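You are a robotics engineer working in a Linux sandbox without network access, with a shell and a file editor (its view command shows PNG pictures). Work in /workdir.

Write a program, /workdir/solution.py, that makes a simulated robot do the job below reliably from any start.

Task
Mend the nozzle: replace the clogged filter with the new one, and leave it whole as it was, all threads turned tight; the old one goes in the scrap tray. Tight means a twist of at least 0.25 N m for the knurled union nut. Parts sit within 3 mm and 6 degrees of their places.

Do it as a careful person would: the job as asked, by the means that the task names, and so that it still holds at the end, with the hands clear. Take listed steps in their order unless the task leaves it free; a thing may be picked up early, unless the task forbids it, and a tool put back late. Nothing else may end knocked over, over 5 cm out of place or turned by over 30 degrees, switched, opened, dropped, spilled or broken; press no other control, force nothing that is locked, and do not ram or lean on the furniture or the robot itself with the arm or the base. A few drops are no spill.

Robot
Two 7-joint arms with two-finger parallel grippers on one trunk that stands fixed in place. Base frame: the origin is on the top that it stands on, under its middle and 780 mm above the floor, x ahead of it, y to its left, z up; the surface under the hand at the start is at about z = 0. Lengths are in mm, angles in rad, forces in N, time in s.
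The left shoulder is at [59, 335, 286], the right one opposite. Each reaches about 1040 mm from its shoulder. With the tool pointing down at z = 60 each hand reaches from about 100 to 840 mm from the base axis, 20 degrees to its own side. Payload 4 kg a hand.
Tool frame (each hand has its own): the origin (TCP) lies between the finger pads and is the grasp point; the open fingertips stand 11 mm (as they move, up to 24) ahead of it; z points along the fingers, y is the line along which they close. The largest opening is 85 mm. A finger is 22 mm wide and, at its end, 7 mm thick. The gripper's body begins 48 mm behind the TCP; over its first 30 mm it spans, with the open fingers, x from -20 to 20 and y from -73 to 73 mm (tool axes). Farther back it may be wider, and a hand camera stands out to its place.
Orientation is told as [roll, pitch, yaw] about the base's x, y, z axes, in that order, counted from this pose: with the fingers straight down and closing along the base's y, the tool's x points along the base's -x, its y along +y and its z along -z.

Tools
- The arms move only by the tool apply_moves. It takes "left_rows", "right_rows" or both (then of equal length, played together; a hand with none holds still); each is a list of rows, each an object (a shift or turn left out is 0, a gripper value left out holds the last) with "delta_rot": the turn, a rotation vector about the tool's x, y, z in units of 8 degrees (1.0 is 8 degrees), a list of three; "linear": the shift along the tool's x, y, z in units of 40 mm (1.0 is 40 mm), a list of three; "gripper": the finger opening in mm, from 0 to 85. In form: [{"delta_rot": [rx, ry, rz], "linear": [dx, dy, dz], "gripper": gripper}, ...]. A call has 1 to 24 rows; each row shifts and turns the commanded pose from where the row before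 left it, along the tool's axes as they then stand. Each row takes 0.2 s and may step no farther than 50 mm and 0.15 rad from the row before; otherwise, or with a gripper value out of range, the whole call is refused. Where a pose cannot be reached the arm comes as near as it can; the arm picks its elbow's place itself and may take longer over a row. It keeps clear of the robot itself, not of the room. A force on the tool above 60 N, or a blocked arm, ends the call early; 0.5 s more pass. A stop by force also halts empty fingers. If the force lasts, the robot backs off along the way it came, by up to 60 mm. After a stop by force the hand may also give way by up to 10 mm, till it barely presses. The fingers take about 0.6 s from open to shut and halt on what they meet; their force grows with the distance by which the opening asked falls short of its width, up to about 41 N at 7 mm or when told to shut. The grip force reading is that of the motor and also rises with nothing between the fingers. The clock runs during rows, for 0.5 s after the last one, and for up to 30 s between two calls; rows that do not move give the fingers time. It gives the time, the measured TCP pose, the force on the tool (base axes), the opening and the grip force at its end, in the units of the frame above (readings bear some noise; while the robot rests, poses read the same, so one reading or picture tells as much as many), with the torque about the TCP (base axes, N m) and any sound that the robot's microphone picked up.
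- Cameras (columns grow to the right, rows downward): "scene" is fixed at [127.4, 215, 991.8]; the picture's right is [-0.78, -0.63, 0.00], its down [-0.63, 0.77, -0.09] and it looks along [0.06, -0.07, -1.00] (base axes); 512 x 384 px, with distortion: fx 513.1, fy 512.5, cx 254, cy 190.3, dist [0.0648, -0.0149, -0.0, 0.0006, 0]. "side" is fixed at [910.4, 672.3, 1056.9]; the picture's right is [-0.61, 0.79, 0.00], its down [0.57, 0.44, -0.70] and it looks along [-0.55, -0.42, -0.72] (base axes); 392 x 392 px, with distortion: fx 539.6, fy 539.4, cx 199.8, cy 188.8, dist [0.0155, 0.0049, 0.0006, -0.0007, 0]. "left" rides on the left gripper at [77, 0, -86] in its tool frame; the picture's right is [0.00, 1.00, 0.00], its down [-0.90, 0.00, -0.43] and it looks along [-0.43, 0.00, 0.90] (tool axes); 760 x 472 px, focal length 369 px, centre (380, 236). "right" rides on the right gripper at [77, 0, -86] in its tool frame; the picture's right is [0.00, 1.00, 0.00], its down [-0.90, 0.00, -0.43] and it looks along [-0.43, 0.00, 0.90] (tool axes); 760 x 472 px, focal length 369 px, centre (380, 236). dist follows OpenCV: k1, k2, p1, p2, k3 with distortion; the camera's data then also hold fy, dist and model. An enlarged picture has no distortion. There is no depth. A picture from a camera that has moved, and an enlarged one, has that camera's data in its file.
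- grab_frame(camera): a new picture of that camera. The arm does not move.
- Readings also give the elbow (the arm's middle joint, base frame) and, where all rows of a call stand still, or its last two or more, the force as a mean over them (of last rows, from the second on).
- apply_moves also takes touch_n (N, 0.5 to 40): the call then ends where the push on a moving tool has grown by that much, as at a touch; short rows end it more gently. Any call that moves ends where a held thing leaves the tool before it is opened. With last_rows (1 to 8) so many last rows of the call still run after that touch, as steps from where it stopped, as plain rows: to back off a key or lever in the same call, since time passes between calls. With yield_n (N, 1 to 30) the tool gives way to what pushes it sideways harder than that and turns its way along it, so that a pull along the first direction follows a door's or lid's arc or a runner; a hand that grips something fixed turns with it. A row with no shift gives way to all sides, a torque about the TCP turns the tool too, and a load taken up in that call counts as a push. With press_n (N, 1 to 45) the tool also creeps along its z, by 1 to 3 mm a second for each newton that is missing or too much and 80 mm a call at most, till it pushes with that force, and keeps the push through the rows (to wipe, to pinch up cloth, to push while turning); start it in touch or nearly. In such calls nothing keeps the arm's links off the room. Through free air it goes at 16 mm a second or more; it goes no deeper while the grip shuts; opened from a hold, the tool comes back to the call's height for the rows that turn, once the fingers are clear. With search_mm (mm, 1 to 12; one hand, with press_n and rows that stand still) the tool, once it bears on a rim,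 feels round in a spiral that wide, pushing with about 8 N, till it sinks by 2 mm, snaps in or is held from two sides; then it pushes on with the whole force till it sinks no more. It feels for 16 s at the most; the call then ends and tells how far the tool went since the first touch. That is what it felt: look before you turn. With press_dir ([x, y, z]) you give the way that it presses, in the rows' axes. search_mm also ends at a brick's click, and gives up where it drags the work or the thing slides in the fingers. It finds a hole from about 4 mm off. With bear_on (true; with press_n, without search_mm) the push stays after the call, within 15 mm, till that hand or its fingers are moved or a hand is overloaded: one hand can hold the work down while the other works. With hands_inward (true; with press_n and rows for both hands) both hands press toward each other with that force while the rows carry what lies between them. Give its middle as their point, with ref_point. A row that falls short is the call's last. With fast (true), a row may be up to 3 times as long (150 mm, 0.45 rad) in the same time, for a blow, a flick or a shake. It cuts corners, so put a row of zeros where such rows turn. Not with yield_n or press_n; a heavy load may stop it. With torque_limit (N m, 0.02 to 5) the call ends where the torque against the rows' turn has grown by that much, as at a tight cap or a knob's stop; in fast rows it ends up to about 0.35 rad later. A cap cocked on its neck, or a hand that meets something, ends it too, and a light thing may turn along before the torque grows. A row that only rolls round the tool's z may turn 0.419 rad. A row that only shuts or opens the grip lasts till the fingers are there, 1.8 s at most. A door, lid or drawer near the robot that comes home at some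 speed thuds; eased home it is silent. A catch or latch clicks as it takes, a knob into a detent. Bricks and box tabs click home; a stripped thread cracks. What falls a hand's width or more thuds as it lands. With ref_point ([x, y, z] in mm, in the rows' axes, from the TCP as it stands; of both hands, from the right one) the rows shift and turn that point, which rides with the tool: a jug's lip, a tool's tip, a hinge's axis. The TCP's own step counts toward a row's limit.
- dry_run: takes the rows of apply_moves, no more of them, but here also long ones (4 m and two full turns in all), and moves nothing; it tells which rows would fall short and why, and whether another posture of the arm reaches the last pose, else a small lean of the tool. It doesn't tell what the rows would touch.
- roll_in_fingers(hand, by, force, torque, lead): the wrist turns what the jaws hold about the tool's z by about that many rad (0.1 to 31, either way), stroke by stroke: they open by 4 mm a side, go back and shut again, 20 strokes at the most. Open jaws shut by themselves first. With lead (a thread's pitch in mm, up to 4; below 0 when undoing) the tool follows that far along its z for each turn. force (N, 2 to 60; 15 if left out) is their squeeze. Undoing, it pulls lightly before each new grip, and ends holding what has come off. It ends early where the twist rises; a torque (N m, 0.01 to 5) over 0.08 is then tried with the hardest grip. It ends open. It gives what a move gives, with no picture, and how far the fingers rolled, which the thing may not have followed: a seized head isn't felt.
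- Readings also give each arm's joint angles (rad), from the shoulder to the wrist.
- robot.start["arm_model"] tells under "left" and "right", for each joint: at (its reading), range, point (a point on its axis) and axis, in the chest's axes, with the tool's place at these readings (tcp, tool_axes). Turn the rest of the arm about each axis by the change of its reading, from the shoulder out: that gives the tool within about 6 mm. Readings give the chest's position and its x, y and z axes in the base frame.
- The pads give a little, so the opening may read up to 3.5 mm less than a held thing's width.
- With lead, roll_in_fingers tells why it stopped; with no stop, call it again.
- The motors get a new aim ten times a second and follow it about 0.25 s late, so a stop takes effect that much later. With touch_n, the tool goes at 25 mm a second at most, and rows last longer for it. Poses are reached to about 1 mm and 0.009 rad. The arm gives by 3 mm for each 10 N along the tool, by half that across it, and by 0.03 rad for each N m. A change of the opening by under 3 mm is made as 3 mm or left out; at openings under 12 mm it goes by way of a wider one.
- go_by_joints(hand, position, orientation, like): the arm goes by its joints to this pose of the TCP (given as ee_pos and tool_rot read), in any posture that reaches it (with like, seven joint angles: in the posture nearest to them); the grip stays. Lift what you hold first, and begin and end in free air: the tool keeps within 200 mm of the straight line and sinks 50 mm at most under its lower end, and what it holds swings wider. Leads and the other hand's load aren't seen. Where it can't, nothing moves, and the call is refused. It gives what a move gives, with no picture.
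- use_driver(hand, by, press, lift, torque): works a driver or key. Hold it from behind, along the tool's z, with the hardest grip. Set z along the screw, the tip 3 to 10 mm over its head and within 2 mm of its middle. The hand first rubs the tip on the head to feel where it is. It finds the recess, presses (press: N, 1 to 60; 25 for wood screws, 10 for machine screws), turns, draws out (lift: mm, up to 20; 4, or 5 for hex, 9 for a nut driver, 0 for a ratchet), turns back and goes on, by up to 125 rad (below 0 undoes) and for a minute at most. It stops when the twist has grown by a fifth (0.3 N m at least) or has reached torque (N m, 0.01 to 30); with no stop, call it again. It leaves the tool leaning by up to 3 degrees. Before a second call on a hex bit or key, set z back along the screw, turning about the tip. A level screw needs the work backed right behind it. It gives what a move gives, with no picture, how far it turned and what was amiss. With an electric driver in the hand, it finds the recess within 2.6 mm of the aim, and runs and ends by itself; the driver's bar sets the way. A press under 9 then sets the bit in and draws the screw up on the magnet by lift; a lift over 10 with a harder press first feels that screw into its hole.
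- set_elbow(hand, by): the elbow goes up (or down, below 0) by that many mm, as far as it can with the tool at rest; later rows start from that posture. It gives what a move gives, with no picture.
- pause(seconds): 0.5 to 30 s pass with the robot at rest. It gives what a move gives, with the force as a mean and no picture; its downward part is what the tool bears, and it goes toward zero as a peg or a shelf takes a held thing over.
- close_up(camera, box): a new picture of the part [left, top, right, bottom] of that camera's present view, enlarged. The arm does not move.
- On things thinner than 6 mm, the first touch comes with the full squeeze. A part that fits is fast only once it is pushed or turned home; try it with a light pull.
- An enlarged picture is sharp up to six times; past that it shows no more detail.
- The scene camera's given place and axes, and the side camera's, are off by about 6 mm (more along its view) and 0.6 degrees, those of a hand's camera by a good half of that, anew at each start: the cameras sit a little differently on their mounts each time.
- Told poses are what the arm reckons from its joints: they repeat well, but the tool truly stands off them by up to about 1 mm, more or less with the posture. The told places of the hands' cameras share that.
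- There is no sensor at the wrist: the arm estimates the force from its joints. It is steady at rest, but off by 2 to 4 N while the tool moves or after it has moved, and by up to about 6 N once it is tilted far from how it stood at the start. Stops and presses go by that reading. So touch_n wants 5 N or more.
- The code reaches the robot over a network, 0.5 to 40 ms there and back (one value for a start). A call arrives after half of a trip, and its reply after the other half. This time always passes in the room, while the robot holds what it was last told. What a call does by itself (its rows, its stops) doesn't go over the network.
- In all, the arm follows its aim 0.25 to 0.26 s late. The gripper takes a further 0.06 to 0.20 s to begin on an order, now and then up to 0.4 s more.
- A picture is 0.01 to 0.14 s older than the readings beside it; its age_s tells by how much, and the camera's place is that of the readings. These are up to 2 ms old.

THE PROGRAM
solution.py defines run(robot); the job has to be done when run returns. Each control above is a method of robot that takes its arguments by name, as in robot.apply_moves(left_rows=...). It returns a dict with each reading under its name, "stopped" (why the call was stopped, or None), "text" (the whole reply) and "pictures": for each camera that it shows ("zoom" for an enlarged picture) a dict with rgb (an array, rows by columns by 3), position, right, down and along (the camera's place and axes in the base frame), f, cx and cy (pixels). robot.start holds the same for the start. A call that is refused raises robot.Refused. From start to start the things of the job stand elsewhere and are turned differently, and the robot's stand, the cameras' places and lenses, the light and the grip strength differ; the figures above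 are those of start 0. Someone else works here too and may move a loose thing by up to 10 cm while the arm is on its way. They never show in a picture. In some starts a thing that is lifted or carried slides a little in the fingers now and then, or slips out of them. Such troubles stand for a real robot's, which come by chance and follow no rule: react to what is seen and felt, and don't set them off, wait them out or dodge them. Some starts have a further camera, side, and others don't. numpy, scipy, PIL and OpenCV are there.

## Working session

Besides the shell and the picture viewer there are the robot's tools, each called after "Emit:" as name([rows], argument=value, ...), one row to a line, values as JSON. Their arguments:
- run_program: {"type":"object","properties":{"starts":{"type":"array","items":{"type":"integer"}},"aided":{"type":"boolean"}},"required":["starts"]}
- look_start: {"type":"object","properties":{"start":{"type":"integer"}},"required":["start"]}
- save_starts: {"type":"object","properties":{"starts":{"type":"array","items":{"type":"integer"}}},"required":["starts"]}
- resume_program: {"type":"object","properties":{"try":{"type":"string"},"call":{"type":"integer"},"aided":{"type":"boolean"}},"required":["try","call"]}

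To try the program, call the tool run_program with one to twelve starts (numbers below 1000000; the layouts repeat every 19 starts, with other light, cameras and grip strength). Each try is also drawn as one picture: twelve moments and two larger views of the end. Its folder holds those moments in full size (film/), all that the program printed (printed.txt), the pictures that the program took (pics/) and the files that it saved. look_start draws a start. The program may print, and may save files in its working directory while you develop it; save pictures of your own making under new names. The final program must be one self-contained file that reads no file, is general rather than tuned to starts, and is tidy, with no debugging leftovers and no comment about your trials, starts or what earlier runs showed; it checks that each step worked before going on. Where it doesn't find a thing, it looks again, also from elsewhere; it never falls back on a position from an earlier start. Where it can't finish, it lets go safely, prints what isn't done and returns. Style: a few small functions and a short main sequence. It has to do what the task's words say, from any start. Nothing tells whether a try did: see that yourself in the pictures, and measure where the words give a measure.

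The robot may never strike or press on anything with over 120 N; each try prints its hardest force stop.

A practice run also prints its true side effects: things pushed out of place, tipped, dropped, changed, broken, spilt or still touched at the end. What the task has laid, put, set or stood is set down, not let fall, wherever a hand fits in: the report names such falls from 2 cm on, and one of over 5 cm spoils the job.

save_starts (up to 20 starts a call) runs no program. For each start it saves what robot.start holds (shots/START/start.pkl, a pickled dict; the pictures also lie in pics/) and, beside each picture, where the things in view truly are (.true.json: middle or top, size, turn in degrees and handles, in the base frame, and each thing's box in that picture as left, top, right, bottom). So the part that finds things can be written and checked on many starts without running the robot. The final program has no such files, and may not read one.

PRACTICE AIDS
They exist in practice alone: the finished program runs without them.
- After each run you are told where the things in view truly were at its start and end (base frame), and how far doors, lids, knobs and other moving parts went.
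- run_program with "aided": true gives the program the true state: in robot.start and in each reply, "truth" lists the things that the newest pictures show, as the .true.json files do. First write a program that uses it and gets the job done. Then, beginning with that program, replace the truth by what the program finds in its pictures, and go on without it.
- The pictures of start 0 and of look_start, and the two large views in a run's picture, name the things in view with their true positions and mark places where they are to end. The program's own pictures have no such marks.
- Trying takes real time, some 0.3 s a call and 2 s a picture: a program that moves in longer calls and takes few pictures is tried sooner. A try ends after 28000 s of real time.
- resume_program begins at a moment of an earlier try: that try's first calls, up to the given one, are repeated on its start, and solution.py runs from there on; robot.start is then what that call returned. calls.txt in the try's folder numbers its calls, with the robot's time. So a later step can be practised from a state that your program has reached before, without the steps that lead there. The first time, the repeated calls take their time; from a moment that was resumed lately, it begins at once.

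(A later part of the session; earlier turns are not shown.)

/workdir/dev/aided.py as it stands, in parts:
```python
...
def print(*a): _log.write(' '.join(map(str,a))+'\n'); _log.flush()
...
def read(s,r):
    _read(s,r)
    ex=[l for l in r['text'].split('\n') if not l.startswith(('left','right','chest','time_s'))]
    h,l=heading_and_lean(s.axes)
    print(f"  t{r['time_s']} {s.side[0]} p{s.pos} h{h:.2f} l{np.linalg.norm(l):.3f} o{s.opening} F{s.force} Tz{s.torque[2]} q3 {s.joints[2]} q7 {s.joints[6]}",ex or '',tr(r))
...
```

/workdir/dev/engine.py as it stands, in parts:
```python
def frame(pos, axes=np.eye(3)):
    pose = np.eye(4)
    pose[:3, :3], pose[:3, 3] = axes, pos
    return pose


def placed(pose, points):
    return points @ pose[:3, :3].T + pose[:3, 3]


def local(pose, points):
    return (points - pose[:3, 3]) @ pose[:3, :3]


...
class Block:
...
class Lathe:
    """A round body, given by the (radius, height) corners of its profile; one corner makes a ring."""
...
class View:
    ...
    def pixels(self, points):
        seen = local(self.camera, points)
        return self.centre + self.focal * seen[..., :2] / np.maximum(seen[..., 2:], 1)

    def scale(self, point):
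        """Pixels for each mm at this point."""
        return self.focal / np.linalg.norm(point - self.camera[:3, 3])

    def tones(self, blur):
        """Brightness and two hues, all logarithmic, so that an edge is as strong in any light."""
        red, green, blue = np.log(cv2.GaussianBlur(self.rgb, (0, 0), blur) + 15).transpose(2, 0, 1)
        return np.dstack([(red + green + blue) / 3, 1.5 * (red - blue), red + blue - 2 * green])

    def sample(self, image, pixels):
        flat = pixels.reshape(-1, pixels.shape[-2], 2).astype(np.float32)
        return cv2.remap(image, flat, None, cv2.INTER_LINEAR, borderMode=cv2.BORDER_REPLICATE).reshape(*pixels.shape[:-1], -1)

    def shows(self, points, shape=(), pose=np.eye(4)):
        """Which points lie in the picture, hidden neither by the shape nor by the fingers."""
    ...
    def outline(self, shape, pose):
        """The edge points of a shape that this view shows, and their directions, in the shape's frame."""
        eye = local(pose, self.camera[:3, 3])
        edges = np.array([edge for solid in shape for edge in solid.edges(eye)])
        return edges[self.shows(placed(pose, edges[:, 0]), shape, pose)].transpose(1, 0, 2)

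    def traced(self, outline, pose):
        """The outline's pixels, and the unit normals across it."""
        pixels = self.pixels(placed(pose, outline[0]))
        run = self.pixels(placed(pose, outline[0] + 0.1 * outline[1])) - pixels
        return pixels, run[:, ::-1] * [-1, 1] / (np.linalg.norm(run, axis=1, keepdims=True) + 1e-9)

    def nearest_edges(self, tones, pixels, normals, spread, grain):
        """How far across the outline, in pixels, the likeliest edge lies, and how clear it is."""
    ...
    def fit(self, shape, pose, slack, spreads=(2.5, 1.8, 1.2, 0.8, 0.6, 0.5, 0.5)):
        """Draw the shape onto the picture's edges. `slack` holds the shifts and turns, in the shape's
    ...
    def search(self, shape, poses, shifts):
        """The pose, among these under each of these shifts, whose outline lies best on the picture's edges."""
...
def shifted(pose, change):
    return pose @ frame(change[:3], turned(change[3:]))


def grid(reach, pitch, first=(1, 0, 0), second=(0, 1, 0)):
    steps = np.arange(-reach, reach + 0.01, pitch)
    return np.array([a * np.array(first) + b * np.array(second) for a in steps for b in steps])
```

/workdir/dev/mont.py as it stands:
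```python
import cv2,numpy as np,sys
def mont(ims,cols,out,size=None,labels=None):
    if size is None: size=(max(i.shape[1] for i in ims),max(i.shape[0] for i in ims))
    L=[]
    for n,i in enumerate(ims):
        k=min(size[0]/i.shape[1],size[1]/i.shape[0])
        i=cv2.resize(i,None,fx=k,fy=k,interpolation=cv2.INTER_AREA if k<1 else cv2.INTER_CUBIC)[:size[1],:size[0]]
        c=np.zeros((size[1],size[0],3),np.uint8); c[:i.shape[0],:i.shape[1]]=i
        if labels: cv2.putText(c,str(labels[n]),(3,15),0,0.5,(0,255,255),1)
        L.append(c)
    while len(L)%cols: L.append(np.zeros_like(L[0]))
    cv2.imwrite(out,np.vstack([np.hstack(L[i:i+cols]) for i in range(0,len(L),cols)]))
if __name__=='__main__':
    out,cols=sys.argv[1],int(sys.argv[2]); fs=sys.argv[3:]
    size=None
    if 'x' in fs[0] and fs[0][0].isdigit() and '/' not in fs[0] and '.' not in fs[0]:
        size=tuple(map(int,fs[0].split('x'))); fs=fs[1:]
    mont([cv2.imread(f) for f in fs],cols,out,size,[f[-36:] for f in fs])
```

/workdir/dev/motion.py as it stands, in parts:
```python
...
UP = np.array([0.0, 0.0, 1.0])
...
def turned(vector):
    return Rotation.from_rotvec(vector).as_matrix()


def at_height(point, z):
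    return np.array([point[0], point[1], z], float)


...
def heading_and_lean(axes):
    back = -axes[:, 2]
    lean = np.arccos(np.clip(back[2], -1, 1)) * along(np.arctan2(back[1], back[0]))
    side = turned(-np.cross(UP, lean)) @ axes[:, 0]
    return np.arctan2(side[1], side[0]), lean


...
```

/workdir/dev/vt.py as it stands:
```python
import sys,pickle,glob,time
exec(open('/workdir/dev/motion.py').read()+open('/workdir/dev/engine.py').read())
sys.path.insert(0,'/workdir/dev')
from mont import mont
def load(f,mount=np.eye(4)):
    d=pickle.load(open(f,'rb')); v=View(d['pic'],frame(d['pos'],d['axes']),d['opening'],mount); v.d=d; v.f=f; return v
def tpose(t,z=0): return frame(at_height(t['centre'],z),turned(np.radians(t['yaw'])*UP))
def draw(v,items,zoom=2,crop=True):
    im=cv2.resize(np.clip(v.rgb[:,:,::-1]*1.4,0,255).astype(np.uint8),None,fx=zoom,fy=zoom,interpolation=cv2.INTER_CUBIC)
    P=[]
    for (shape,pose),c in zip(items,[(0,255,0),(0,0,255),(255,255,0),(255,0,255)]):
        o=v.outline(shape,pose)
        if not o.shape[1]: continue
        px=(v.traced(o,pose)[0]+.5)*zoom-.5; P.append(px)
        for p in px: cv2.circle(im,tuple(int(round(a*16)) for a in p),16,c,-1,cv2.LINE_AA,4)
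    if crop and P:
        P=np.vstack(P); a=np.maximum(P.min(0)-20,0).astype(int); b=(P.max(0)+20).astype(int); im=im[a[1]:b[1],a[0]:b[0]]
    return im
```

View /tmp/a.png

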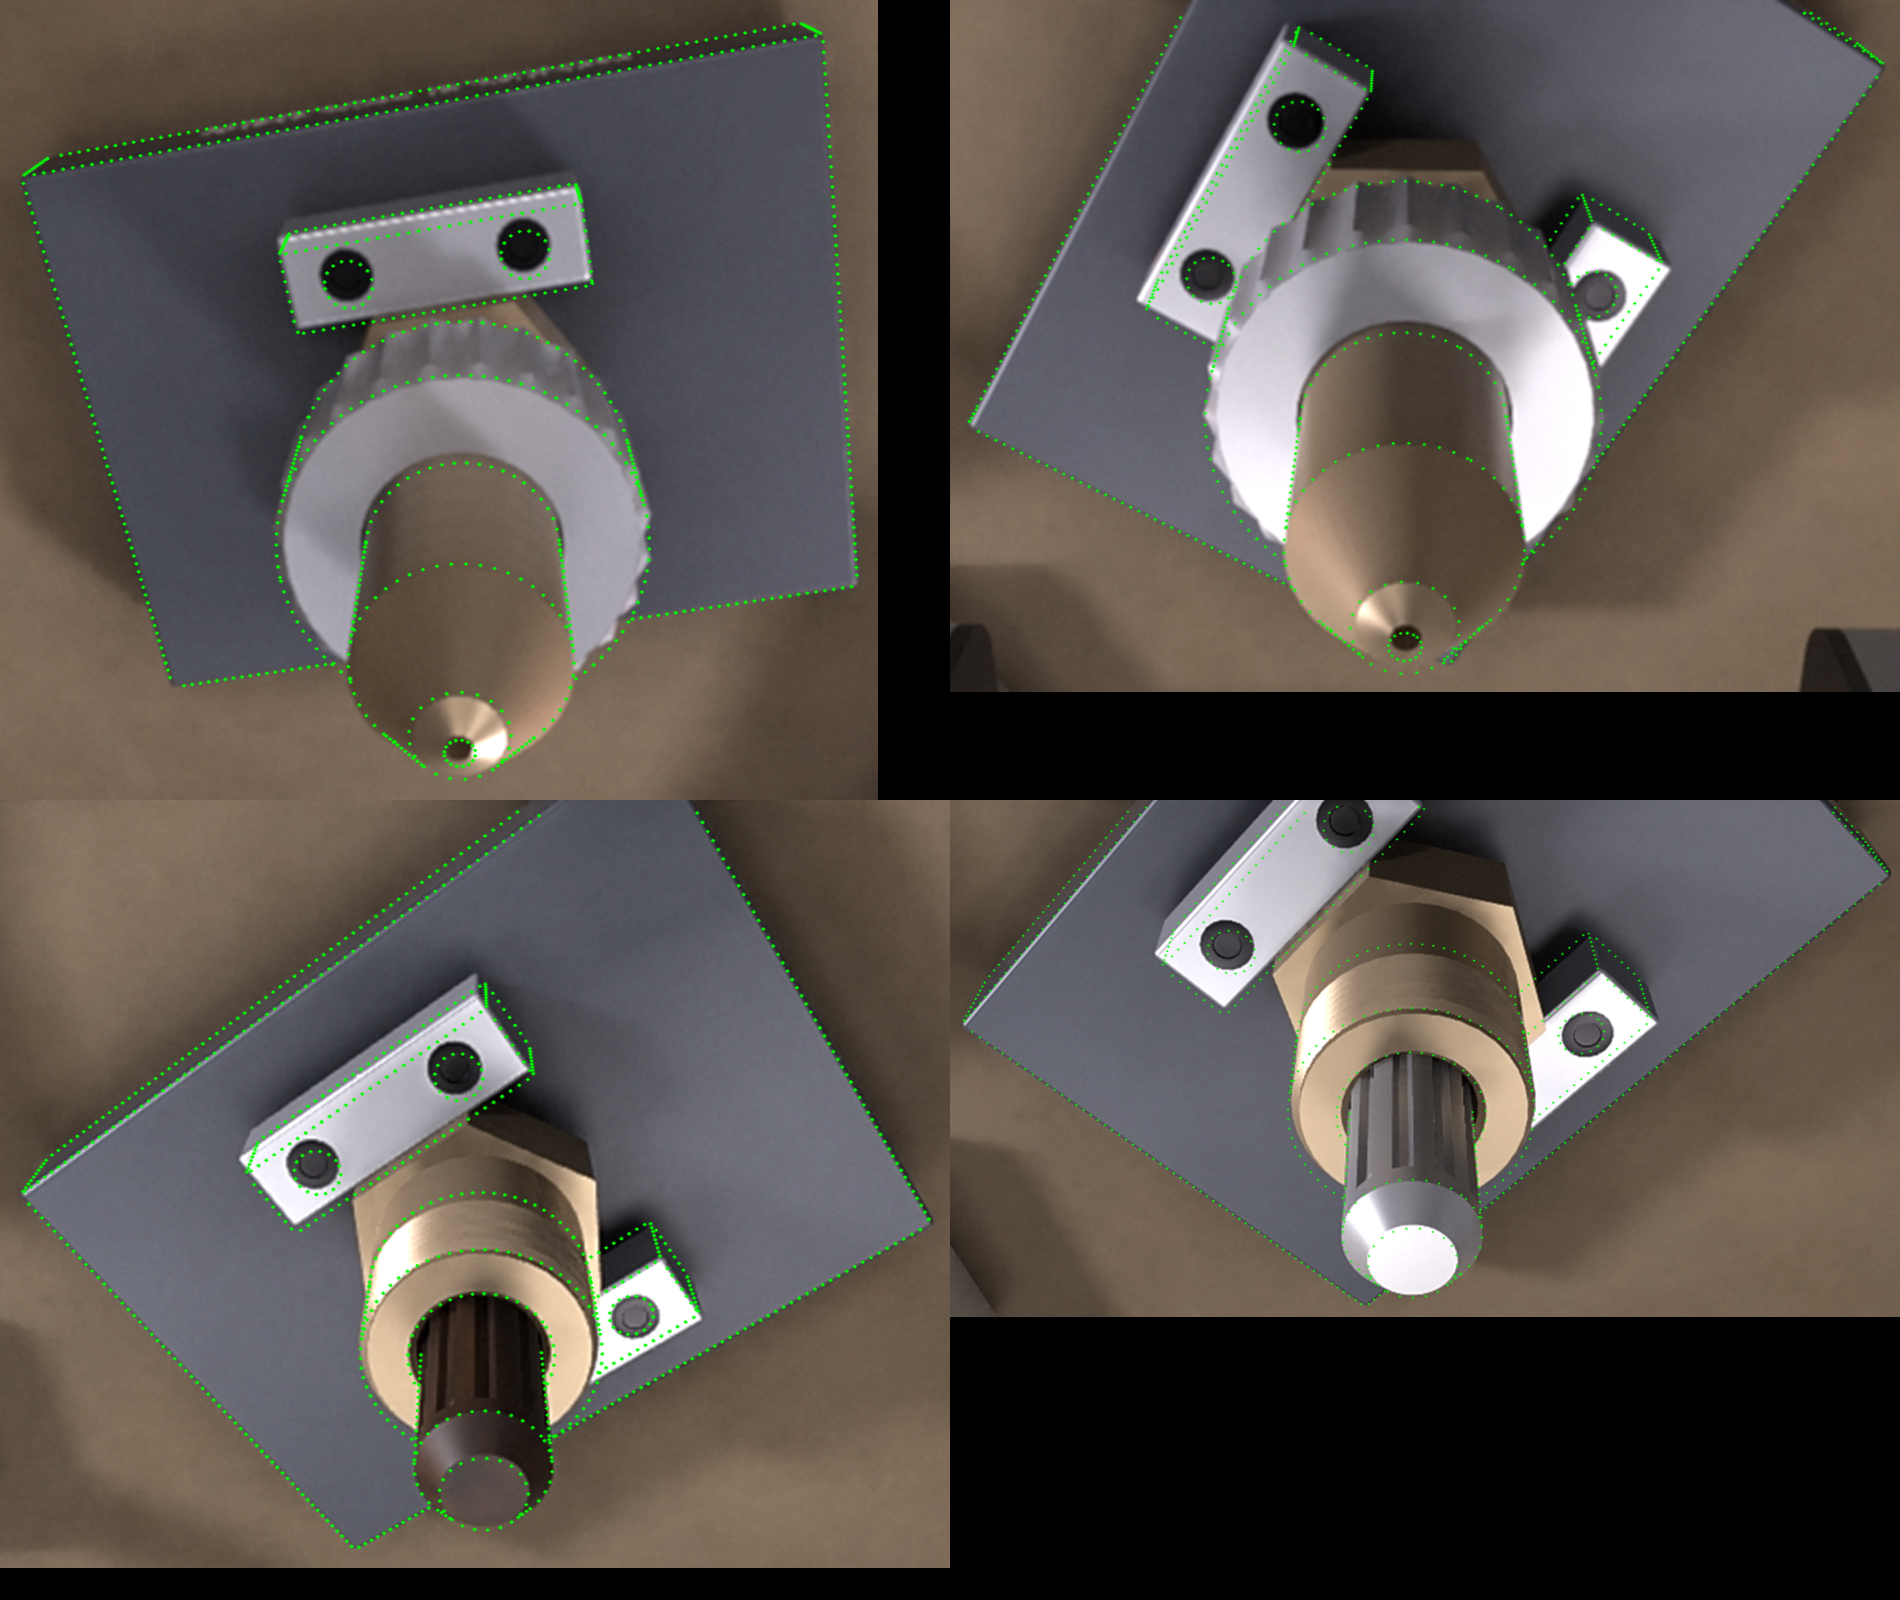

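```bash
cd /workdir && cat > /tmp/t2.py <<'E'
exec(open('/workdir/dev/vt.py').read())
P=dict(ph=16,jl=44,jw=12.5,jh=30,jy=24.7,sr=3.5,sx=13,sy=24.7,sz=30,br=15.6,bz=48,cr=9.7,nr=22.3,nb=22.5,hr=12.75,tr=12,tz=104,t2r=4.8,t2z=118,t3r=1.4,fr=8,fz=41,f2=5)
def shapes(P):
    g=type('G',(),P)
    H=[Block(120,90,0,g.ph)]+[Block(g.jl,g.jw,g.ph,g.jh,(0,s*g.jy)) for s in(-1,1)]+[Lathe((g.sr,g.sz),at=(a*g.sx,s*g.sy)) for a in(-1,1) for s in(-1,1)]+[Lathe((g.br,g.bz),(g.br,64)),Lathe((g.cr,64))]
    TIP=[Lathe((g.nb,54),(g.nr,76)),Lathe((g.hr,76)),Lathe((g.tr,70),(g.tr,g.tz),(g.t2r,g.t2z),(g.t3r,121))]
    F=[Lathe((g.fr,0),(g.fr,g.fz),(g.f2,46),base=48)]
    return H+TIP,H+F
V=[]
for f in sorted(glob.glob('/workdir/runs/010*/v*_cal.pkl')+glob.glob('/workdir/runs/010*/v*_new_post.pkl')+glob.glob('/workdir/runs/010*/v*_old_pre.pkl')):
    v=load(f); k=0 if int(f.split('/v')[-1][:2])<5 else 1
    if k==0 and 'v03' in f: continue
    p0=tpose(v.d['truth']['nozzle holder']); S=shapes(P)[k]
    V.append([v,k,v.search(S,[p0],grid(8,1.5))])
print(len(V))
only={0:'nr nb hr tr tz t2r t2z t3r'.split(),1:'br bz cr fr fz f2'.split()}
for it,st in enumerate((.5,.3,.2)):
    for e in V:
        e[2],s=e[0].fit(shapes(P)[e[1]],e[2],[9,9,5,.01,.01,.1]); v=e[0]; v.sc=v.scale(e[2][:3,3]); v.g=max(.8,.25*v.sc); v.t=v.tones(v.g)
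    for k in P:
        sc=[]; ds=np.arange(-2,3)*st*(2 if k in('ph','jh','sz','bz','tz','t2z','fz') else 1)
        for d in ds:
            S=shapes({**P,k:P[k]+d}); tot=[]
            for v,i,p in V:
                if k in only[1-i]: continue
                px,n=v.traced(v.outline(S[i],p),p); tot.append(v.nearest_edges(v.t,px,n,.4*v.sc,v.g)[1].mean())
            sc.append(np.mean(tot))
        P[k]=round(float(P[k]+ds[np.argmax(sc)]),2)
        if k=='jh': P['sz']=max(P['sz'],P['jh'])
    print(max(sc),P,flush=True)
E
timeout 570 python3 /tmp/t2.py
```

```text
31
0.7482387 {'ph': 16.0, 'jl': 43.5, 'jw': 13.5, 'jh': 29.0, 'jy': 25.2, 'sr': 3.5, 'sx': 13.0, 'sy': 25.2, 'sz': 28.0, 'br': 15.6, 'bz': 48.0, 'cr': 9.2, 'nr': 22.3, 'nb': 23.0, 'hr': 12.75, 'tr': 12.0, 'tz': 105.0, 't2r': 4.8, 't2z': 119.0, 't3r': 1.4, 'fr': 8.0, 'fz': 41.0, 'f2': 5.0}
0.77006537 {'ph': 16.0, 'jl': 43.8, 'jw': 13.5, 'jh': 29.0, 'jy': 25.2, 'sr': 3.8, 'sx': 13.0, 'sy': 25.2, 'sz': 29.0, 'br': 15.6, 'bz': 48.0, 'cr': 9.5, 'nr': 22.0, 'nb': 23.3, 'hr': 12.75, 'tr': 12.0, 'tz': 105.6, 't2r': 4.5, 't2z': 119.0, 't3r': 1.4, 'fr': 8.0, 'fz': 41.6, 'f2': 5.0}
0.78325546 {'ph': 16.0, 'jl': 43.8, 'jw': 13.5, 'jh': 28.6, 'jy': 25.2, 'sr': 3.8, 'sx': 13.0, 'sy': 25.0, 'sz': 29.4, 'br': 15.6, 'bz': 48.0, 'cr': 9.3, 'nr': 22.0, 'nb': 23.1, 'hr': 12.75, 'tr': 12.0, 'tz': 106.0, 't2r': 4.5, 't2z': 119.0, 't3r': 1.2, 'fr': 8.0, 'fz': 41.6, 'f2': 5.0}
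```

```bash
cd /workdir && cat > /tmp/t3.py <<'E'
exec(open('/workdir/dev/vt.py').read())
C=[]
for f in sorted(glob.glob('/workdir/runs/010*/v*.pkl')):
    v=load(f); t=v.d['truth'].get('nozzle holder')
    if not t: continue
    p=tpose(t); e=local(p,v.camera[:3,3])
    for s in(-1,1):
        c=placed(p,np.array([[-45,s*45,8],[45,s*45,8.]]))
        if v.shows(c).all(): C.append(((s*e[1]-45)/np.linalg.norm(e)*v.scale(c[0]),f,s))
ims=[]
for s in(-1,1):
  for q,f,_ in sorted([c for c in C if c[2]==s])[::-1][:3]:
    v=load(f); p=tpose(v.d['truth']['nozzle holder'])
    X,Z=np.meshgrid(np.arange(-60,60,.13)*-s,np.arange(26,-10,-.13))
    ims.append(np.clip(v.sample(v.rgb,v.pixels(placed(p,np.dstack([X,X*0+s*45,Z]))))[:,:,::-1]*2,0,255).astype(np.uint8)); print(q,f)
mont(ims,2,'/tmp/a.png',(800,240))
E
python3 /tmp/t3.py
```

```text
0.34517812989075963 /workdir/runs/010_start1/v02_cal.pkl
0.3343701144908634 /workdir/runs/010_start2/v15_cal.pkl
0.307752618207638 /workdir/runs/010_start13/v02_cal.pkl
0.4211807904202793 /workdir/runs/010_start1/v21_new_lost.pkl
0.3647488950877521 /workdir/runs/010_start10/v03_cal.pkl
0.3494384087905634 /workdir/runs/010_start14/v04_cal.pkl
```

View /tmp/a.png

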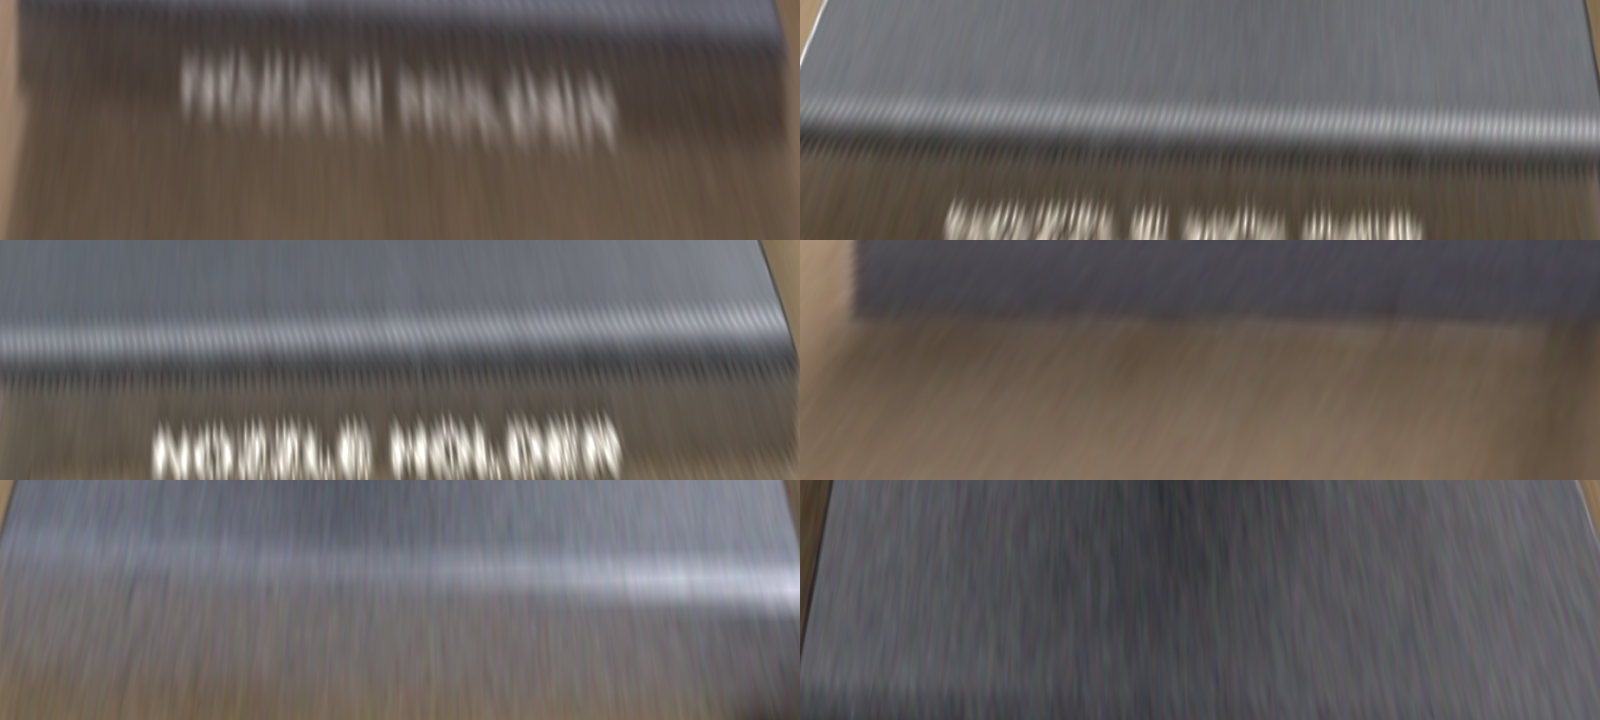

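```bash
cd /workdir && cat > dev/shapes.py <<'E'


def filter_shape(base=0):
    return [Lathe((8, 1), (8, 42), (5, 46), base=base)]


def tip_shape(base=0):
    return [Lathe((12, 3), (12, 42), (4.5, 55), (1.2, 57), base=base)]


def nut_shape(base=0):
    return [Lathe((23, 0), (22, 22), base=base), Lathe((12.75, 22), base=base)]


HOLDER = ([Block(120, 90, 0, 16), Lathe((15.6, 48), (15.6, 64)), Lathe((9.4, 64))]
          + [Block(44, 13.6, 16, 28.3, (0, y)) for y in (-25.1, 25.1)]
          + [Lathe((3.8, 29.2), at=(x, y)) for x in (-13, 13) for y in (-25, 25)])
STAND = [Block(60, 50, 0, 14), Lathe((8.8, 14))]
TRAY = [Block(110, 80, 27, 28)]


def fit_mount(views, poses):
    """How the camera truly sits on its mount, from what several views make of one thing on the table."""
    corners = np.array(list(np.ndindex(2, 2, 2))) * [80, 60, 80] - [40, 30, -16]
    seen = [local(view.camera, placed(pose, corners)) for view, pose in zip(views, poses)]

    def misfit(x):
        thing = placed(frame(at_height(x[6:8], 0), turned(x[8] * UP)), corners)
        errors = [(local(shifted(view.told, x[:6]), thing) - s) * [1, 1, 0.5] for view, s in zip(views, seen)]
        return np.r_[np.ravel(errors), x[:6] / [3, 3, 4, 0.005, 0.005, 0.005]]
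    solved = least_squares(misfit, np.r_[np.zeros(6), poses[0][:2, 3], np.arctan2(poses[0][1, 0], poses[0][0, 0])])
    return shifted(np.eye(4), solved.x[:6]), np.abs(solved.fun[:-6]).max(), solved.x
E
cat >> dev/vt.py <<'E'
from scipy.optimize import least_squares
exec(open('/workdir/dev/shapes.py').read())
np.set_printoptions(precision=2,suppress=True,linewidth=150)
E
cat > /tmp/t4.py <<'E'
exec(open('/workdir/dev/vt.py').read())
M={}
for run in sorted(glob.glob('/workdir/runs/010*'))+['/workdir/runs/008_start17']:
    fs=sorted(glob.glob(run+'/v*.pkl')); cal=[]; state='whole'
    for f in fs:
        tag=f.split('/v')[-1][3:-4]
        if tag=='tipoff_post' or tag=='new_post': state='filter'
        if tag=='old_post': state='bare'
        if tag=='tipon_post': state='whole'
        if tag!='cal': continue
        v=load(f); p0=tpose(v.d['truth']['nozzle holder'])
        S=HOLDER+{'whole':tip_shape(64)+nut_shape(v.d['truth'].get('knurled union nut',{}).get('foot_top_z',[54])[0]),'filter':filter_shape(48),'bare':[]}[state]
        p,s=v.fit(S,v.search(S,[p0],grid(12,2)),[9,9,5,.01,.01,.1]); cal.append((v,p,s))
        if len(cal)==3:
            m,e,x=fit_mount([c[0] for c in cal],[c[1] for c in cal]); M[run,v.d['side']]=m
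            print(run[-11:],v.d['side'],state,np.array([c[2] for c in cal]),'mount',x[:3],np.degrees(x[3:6]),'res %.2f'%e,'err',x[6:8]-p0[:2,3]); cal=[]
pickle.dump(M,open('/workdir/dev/mounts.pkl','wb'))
E
python3 /tmp/t4.py
```

```text
/010_start1 right whole [0.79 0.76 0.78] mount [ 0.07  0.81 -1.12] [0.22 0.04 0.02] res 0.52 err [0.47 0.37]
/010_start1 left filter [0.81 0.84 0.78] mount [-1.55 -1.9  -0.27] [ 0.36 -0.05 -0.01] res 0.64 err [-1.05 -0.15]
010_start10 left whole [0.76 0.79 0.76] mount [-0.12  0.26  0.98] [ 0.23 -0.17 -0.08] res 0.34 err [0.91 1.49]
010_start12 left whole [0.78 0.83 0.81] mount [ 2.2   0.45 -2.15] [0.41 0.12 0.03] res 0.70 err [-0.48  2.08]
010_start13 left whole [0.8  0.84 0.85] mount [-2.62  3.39  2.51] [ 0.37 -0.14 -0.03] res 0.54 err [-0.42 -0.7 ]
010_start14 right whole [0.82 0.81 0.84] mount [ 2.43  5.74 -3.29] [0.16 0.12 0.02] res 0.40 err [-0.42  0.07]
/010_start2 left whole [0.81 0.76 0.79] mount [-4.86 -0.48  0.71] [ 0.04 -0.32 -0.09] res 0.44 err [1. 1.]
/010_start2 right bare [0.83 0.8  0.79] mount [-0.57  2.16  0.15] [ 0.11 -0.02 -0.  ] res 0.57 err [ 0.13 -0.27]
/010_start3 right whole [0.8  0.79 0.84] mount [-0.27  1.85 -0.56] [0.17 0.16 0.08] res 0.35 err [-1.09 -0.1 ]
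/010_start8 left whole [0.8  0.8  0.79] mount [-2.55  0.62 -7.86] [-0.11 -0.28 -0.1 ] res 0.30 err [0.2  1.47]
008_start17 left whole [0.72 0.79 0.72] mount [0.83 0.8  3.02] [ 0.18 -0.15 -0.08] res 0.42 err [0.94 1.15]
```

```bash
cd /workdir && cat > /tmp/t5.py <<'E'
exec(open('/workdir/dev/vt.py').read())
M=pickle.load(open('/workdir/dev/mounts.pkl','rb')); ims=[]
for run in sorted(glob.glob('/workdir/runs/010*'))+['/workdir/runs/008_start17']:
    for f in sorted(glob.glob(run+'/v*_held.pkl')+glob.glob(run+'/v*_*_over.pkl')):
        tag=f.split('/v')[-1][3:-4]; side=load(f).d['side']; v=load(f,M[run,side])
        if v.opening<10: continue
        name={'tip':'nozzle tip','old':'clogged filter','new':'new filter'}[tag[:3]]
        t=v.d['truth'].get(name)
        if not t: continue
        p0=frame(at_height(t['centre'],t['foot_top_z'][0]),turned(heading_and_lean(v.tool[:3,:3])[0]*UP))
        S=tip_shape()+nut_shape(-10) if tag[:3]=='tip' else filter_shape()
        p=v.search(S,[p0],grid(6,1,p0[:3,0],UP)); p,s=v.fit(S,p,[5,2,5,.003,.01,0])
        mid=placed(p,np.array([0,0,30]))
        print(run[-7:],side[0],tag[:11].ljust(11),'s %.2f'%s,'tool',local(v.tool,mid),'vs truth',local(p0,mid)-[0,0,30],'tilt %.1f'%np.degrees(p0[:3,0]@p[:3,2]),t['tilt'])
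        if len(ims)<20 and 'over' in tag: ims.append(draw(v,[(S,p)]))
mont(ims,7,'/tmp/a.png',(270,420))
E
python3 /tmp/t5.py
```

```text
_start1 r tipoff_held s 0.69 tool [-0.35  0.13 16.35] vs truth [-0.18 -0.44  0.15] tilt 0.0 0
_start1 r tipoff_over s 0.69 tool [-0.47 -0.18 16.4 ] vs truth [0.13 0.08 0.  ] tilt -0.1 0
_start1 l old_held    s 0.88 tool [-1.52  0.19 16.62] vs truth [-2.77  0.31 -0.81] tilt 0.0 0
_start1 l old_over    s 0.91 tool [-1.52 -1.   17.43] vs truth [-2.02  0.95 -1.92] tilt -0.0 0
_start1 l new_held    s 0.57 tool [ 1.81 -0.37 40.2 ] vs truth [-2.16 -0.14  5.88] tilt -0.0 1
_start1 l new_held    s 0.89 tool [-1.08 -0.27 17.02] vs truth [-1.77  0.85 -0.16] tilt 0.1 0
_start1 l new_over    s 0.89 tool [-0.46  0.58 16.79] vs truth [-1.1  -0.08 -0.46] tilt -0.0 0
_start1 r tipon_held  s 0.66 tool [-0.72  0.18 17.53] vs truth [-0.16 -0.61 -0.23] tilt -0.0 0
_start1 r tipon_over  s 0.67 tool [-1.03  0.43 17.7 ] vs truth [ 0.07  0.01 -0.7 ] tilt 0.1 0
start10 l tipoff_held s 0.69 tool [ 1.62  1.17 16.96] vs truth [ 1.61 -1.12 -0.04] tilt 0.0 0
start10 l tipoff_over s 0.57 tool [-1.15 -0.68 20.96] vs truth [-1.54  1.69 -3.69] tilt 0.0 0
start10 l old_held    s 0.85 tool [-0.49  1.17 16.94] vs truth [ 0.25 -0.83 -2.94] tilt -0.2 0
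start10 l old_over    s 0.86 tool [-1.6   1.4  17.43] vs truth [-1.08 -0.89 -2.53] tilt -0.1 0
start10 l new_held    s 0.80 tool [-0.07  1.7  14.89] vs truth [ 0.12 -1.38 -0.89] tilt 0.0 0
start10 l new_over    s 0.81 tool [ 0.82  1.44 15.8 ] vs truth [ 1.4  -1.06 -1.51] tilt -0.1 0
start10 l tipon_held  s 0.68 tool [ 1.76 -1.92 19.26] vs truth [ 0.54  1.66 -1.34] tilt -0.1 0
start10 l tipon_over  s 0.74 tool [ 2.68 -1.26 18.5 ] vs truth [1.95 1.69 0.23] tilt -0.3 0
start12 l tipoff_held s 0.61 tool [ 0.43 -1.1  16.77] vs truth [-0.28  1.92 -0.97] tilt 0.5 1
start12 l tipoff_over s 0.37 tool [-0.9   0.74 20.83] vs truth [-1.34  0.86 -5.33] tilt 0.1 1
start13 l tipoff_held s 0.71 tool [-0.06  0.29 16.43] vs truth [ 0.06 -0.25 -0.53] tilt -0.0 0
start13 l tipoff_over s 0.77 tool [-0.28  0.59 16.33] vs truth [-0.52 -0.73 -0.73] tilt 0.2 0
start14 r tipoff_held s 0.77 tool [-0.12 -0.16 16.76] vs truth [-0.76 -0.03 -0.56] tilt 0.4 0
start14 r tipoff_over s 0.78 tool [-0.06  0.04 16.71] vs truth [-0.87  0.33 -1.61] tilt 0.4 0
_start2 l tipoff_held s 0.73 tool [ 1.41 -0.86 15.53] vs truth [ 0.97  0.8  -0.54] tilt -0.3 0
_start2 l tipoff_over s 0.75 tool [ 1.35 -1.19 15.53] vs truth [1.12 0.92 0.38] tilt -0.6 0
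_start2 l old_held    s 0.89 tool [ 0.92 -0.75 14.93] vs truth [-0.11  1.33 -0.93] tilt -0.1 0
_start2 l old_over    s 0.87 tool [ 1.08  0.07 15.19] vs truth [ 0.37  0.25 -1.39] tilt 0.2 1
_start2 r new_held    s 0.84 tool [-0.19 -0.2  13.79] vs truth [ 0.02  0.51 -0.09] tilt 0.2 0
_start2 r new_over    s 0.86 tool [-0.85  0.06 14.49] vs truth [-0.55  0.07 -0.38] tilt 0.1 0
_start2 l tipon_held  s 0.73 tool [ 0.2  -1.07 16.94] vs truth [0.47 1.4  0.06] tilt 0.2 0
_start2 l tipon_over  s 0.73 tool [-0.26 -0.95 17.09] vs truth [-0.26  0.95 -0.19] tilt 0.3 0
_start3 r tipoff_held s 0.72 tool [-0.57  0.16 16.09] vs truth [-0.3   0.2  -0.49] tilt 0.1 0
_start3 r tipoff_over s 0.70 tool [-1.07 -0.12 16.68] vs truth [-0.8  -0.12 -0.98] tilt 0.1 0
_start3 r old_held    s 0.87 tool [-0.83 -0.07 17.  ] vs truth [-0.92 -0.14 -0.99] tilt -0.0 0
_start3 r old_over    s 0.86 tool [-1.8  -0.11 18.08] vs truth [-1.46  0.36 -2.22] tilt 0.3 0
_start3 r new_held    s 0.82 tool [-1.21  0.43 16.36] vs truth [-0.71  0.36 -0.33] tilt -0.1 0
_start3 r new_over    s 0.87 tool [-1.11  0.22 15.55] vs truth [ 0.15 -0.03  0.29] tilt -0.1 0
_start3 r tipon_held  s 0.73 tool [ 0.41  0.3  17.36] vs truth [ 0.62 -0.2   0.75] tilt -0.4 0
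_start3 r tipon_over  s 0.73 tool [ 0.19  0.18 17.12] vs truth [0.68 0.29 0.18] tilt -0.3 0
_start8 l tipoff_held s 0.72 tool [-2.12 -1.23 16.85] vs truth [-2.81  0.88 -0.65] tilt -0.0 0
_start8 l tipoff_over s 0.55 tool [-3.65 -0.51 20.42] vs truth [-4.24  0.91 -4.51] tilt 0.1 0
start17 l tipoff_held s 0.70 tool [ 1.73 -1.84 17.16] vs truth [ 1.5   1.41 -0.1 ] tilt -0.1 0
start17 l tipoff_over s 0.38 tool [-1.65 -1.1  21.75] vs truth [-3.54  1.08 -3.75] tilt 0.2 0
start17 l old_held    s 0.86 tool [-0.2  -1.93 17.95] vs truth [-1.2   2.15 -2.44] tilt 0.0 0
start17 l old_over    s 0.84 tool [-0.17 -0.97 17.84] vs truth [-0.66  1.16 -1.64] tilt 0.2 0
start17 l new_held    s 0.80 tool [ 1.17  0.65 17.29] vs truth [-0.19 -0.61 -1.23] tilt 0.2 0
start17 l new_over    s 0.75 tool [ 0.53 -1.59 17.48] vs truth [-0.27  1.14 -1.22] tilt 0.0 0
start17 l tipon_held  s 0.66 tool [ 0.34 -2.54 18.63] vs truth [ 1.27  1.81 -0.  ] tilt -0.1 0
start17 l tipon_over  s 0.72 tool [ 0.96 -1.98 18.83] vs truth [1.64 1.42 0.08] tilt -0.4 0
```

View /tmp/a.png

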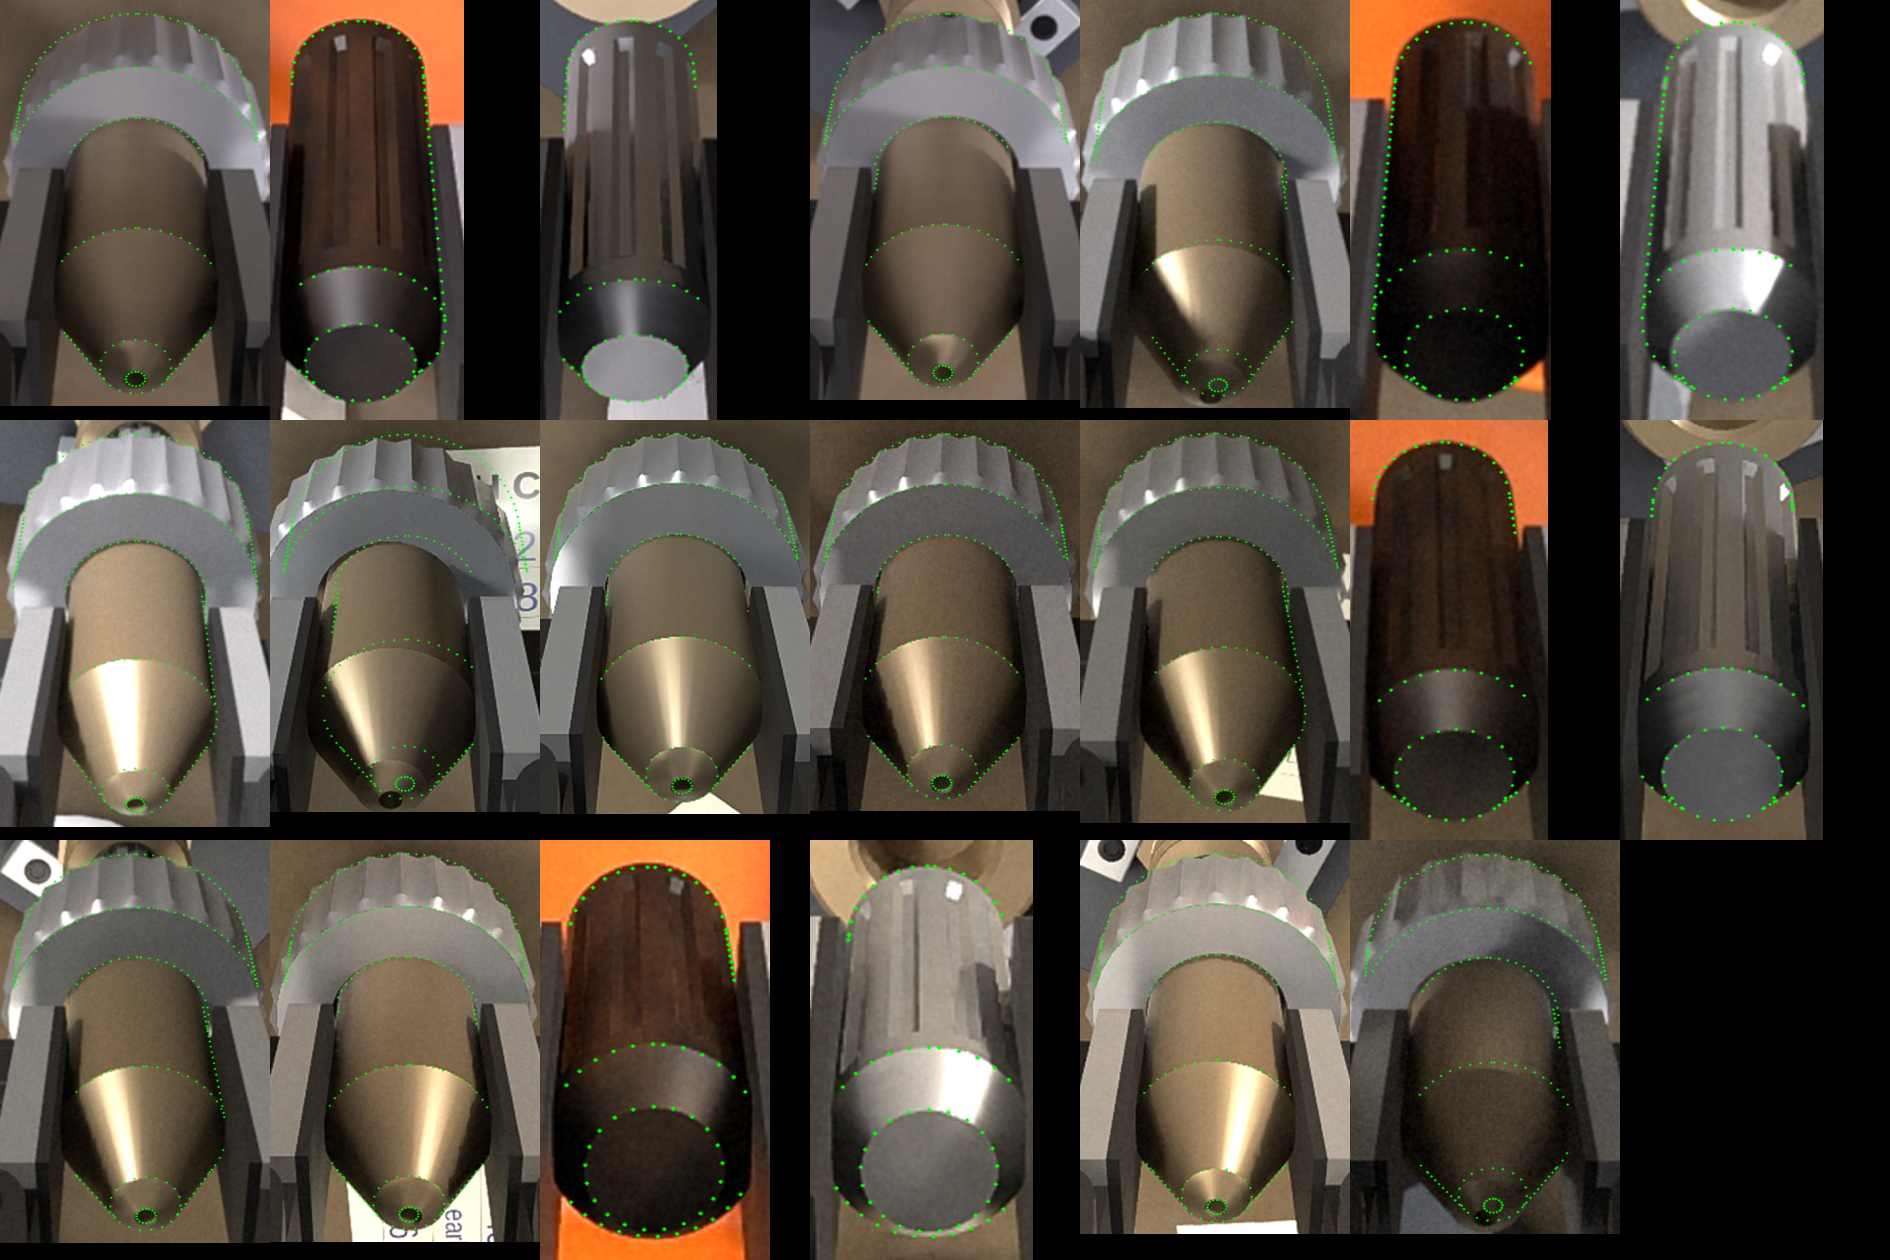

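```bash
cd /workdir && cat > /tmp/t6.py <<'E'
exec(open('/workdir/dev/vt.py').read())
for f in sorted(glob.glob('/workdir/runs/010_start10/v*.pkl')):
    v=load(f); r=np.linalg.inv(v.tool)@v.told
    print(f[-22:].ljust(24),r[:3,3],np.degrees(Rotation.from_matrix(r[:3,:3]).as_euler('xyz')),v.tool[:3,3],'%.2f'%heading_and_lean(v.tool[:3,:3])[0],v.focal,v.centre,v.size)
E
python3 /tmp/t6.py
```

```text
0_start10/v00_over.pkl   [ 78.32   1.84 -86.09] [-25.54  -0.22  90.11] [329.4 249.4 380.8] 1.88 368.8 [379.5 235.5] [760 472]
0_start10/v01_over.pkl   [ 77.64  -1.59 -86.52] [-25.55   0.07  90.07] [239.5 250.6 379.7] 0.00 368.8 [379.5 235.5] [760 472]
10_start10/v02_cal.pkl   [ 77.09   1.71 -86.81] [-25.42  -0.08  90.14] [296.6 432.7 153.9] 2.41 659.3 [381.3 262.3] [760 472]
10_start10/v03_cal.pkl   [ 78.15  -1.43 -86.71] [-25.47   0.07  90.08] [297.1 431.7 154.2] 0.41 659.3 [381.3 264.1] [760 472]
10_start10/v04_cal.pkl   [ 75.05  -0.99 -86.8 ] [-25.41   0.08  90.02] [296.7 431.6 153.8] -1.59 659.3 [381.3 262.3] [760 472]
tart10/v05_nut_pre.pkl   [ 75.15  -0.67 -87.  ] [-25.42  -0.01  90.12] [297.1 432.  149.9] -1.59 821.0 [379.5 226.6] [760 472]
art10/v06_nut_post.pkl   [ 78.12   1.6  -86.94] [-25.53  -0.09  90.05] [296.7 431.9 150.5] 2.01 824.9 [380.6 225.4] [760 472]
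t10/v07_tipoff_pre.pkl   [ 78.15   1.22 -86.66] [-25.46  -0.07  90.05] [297.1 432.7 156.7] 1.84 1012.0 [382.2 249.2] [760 472]
10/v08_tipoff_held.pkl   [ 78.06   1.29 -86.69] [-25.49  -0.06  90.09] [295.5 433.4 161. ] 1.84 628.4 [380.4 134.1] [760 472]
10/v09_tipoff_over.pkl   [ 77.54  -1.63 -86.68] [-25.52   0.09  90.05] [297.4 307.   72.1] -0.00 610.7 [380.3 161.8] [760 472]
10/v10_tipoff_post.pkl   [ 77.5   -1.38 -86.71] [-25.52  -0.02  90.07] [298.9 308.4  91.5] -0.00 1012.0 [374. 241.] [760 472]
tart10/v11_old_pre.pkl   [ 78.12   0.72 -86.96] [-25.43  -0.02  90.09] [297.  432.8 137.1] 1.57 1017.9 [380.9 214.8] [760 472]
art10/v12_old_held.pkl   [ 78.5    0.87 -86.6 ] [-25.53   0.03  90.08] [296.7 431.4 122.7] 1.57 628.4 [380.4 134.1] [760 472]
art10/v13_old_lost.pkl   [ 78.6    1.07 -86.6 ] [-25.53  -0.1   90.11] [296.9 431.6 183.2] 1.57 368.8 [379.5 235.5] [760 472]
tart10/v14_old_pre.pkl   [ 78.03   1.36 -87.02] [-25.47  -0.01  90.08] [298.5 431.5 137.6] 1.83 1017.9 [382.3 223.1] [760 472]
art10/v15_old_held.pkl   [ 77.96   1.24 -86.72] [-25.49  -0.01  90.1 ] [297.5 431.7 123. ] 1.83 628.4 [380.4 134.1] [760 472]
art10/v16_old_over.pkl   [ 77.42   1.53 -86.8 ] [-25.47  -0.02  90.1 ] [357.3 597.2  83.9] 2.09 610.7 [380.3 161.8] [760 472]
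art10/v17_old_post.pkl   [ 77.79   1.45 -86.6 ] [-25.48  -0.07  90.11] [356.  597.2  93.8] 2.09 584.1 [377.9 224.4] [760 472]
tart10/v18_new_pre.pkl   [ 76.68   1.6  -86.8 ] [-25.45   0.01  90.12] [210.4 628.1  93.7] 2.62 1023.9 [378.1 216.1] [760 472]
art10/v19_new_held.pkl   [ 77.04   1.82 -86.65] [-25.52  -0.03  90.06] [210.7 627.8  79. ] 2.62 628.4 [380.4 134.1] [760 472]
art10/v20_new_over.pkl   [ 78.51   1.5  -86.56] [-25.52  -0.05  90.03] [296.5 431.5 137.3] 1.83 610.7 [380.3 161.8] [760 472]
art10/v21_new_post.pkl   [ 78.23   1.01 -86.96] [-25.47  -0.06  90.08] [296.1 433.  137.2] 1.84 1017.9 [378.1 212. ] [760 472]
rt10/v22_tipon_pre.pkl   [ 77.53  -1.98 -86.78] [-25.42   0.03  90.02] [296.3 306.8  93.4] -0.00 1006.1 [380.9 256. ] [760 472]
t10/v23_tipon_held.pkl   [ 77.78  -1.85 -86.89] [-25.56   0.1   90.05] [297.6 306.8  78. ] -0.00 628.4 [380.4 134.1] [760 472]
t10/v24_tipon_over.pkl   [ 78.3   -0.86 -86.9 ] [-25.54   0.01  90.11] [297.6 432.8 161.9] 0.53 610.7 [380.3 161.8] [760 472]
t10/v25_tipon_post.pkl   [ 78.18  -0.96 -86.92] [-25.53   0.05  90.08] [297.3 432.7 157. ] 0.52 1006.1 [378.1 247.8] [760 472]
tart10/v26_nut_pre.pkl   [ 77.22   1.78 -87.16] [-25.49  -0.03  90.14] [296.3 431.7 149.3] 2.41 817.2 [375.1 221.1] [760 472]
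art10/v27_nut_post.pkl   [ 77.78  -1.62 -86.9 ] [-25.57  -0.02  90.07] [297.1 432.3 150.7] -0.03 824.9 [378.4 223.2] [760 472]
```

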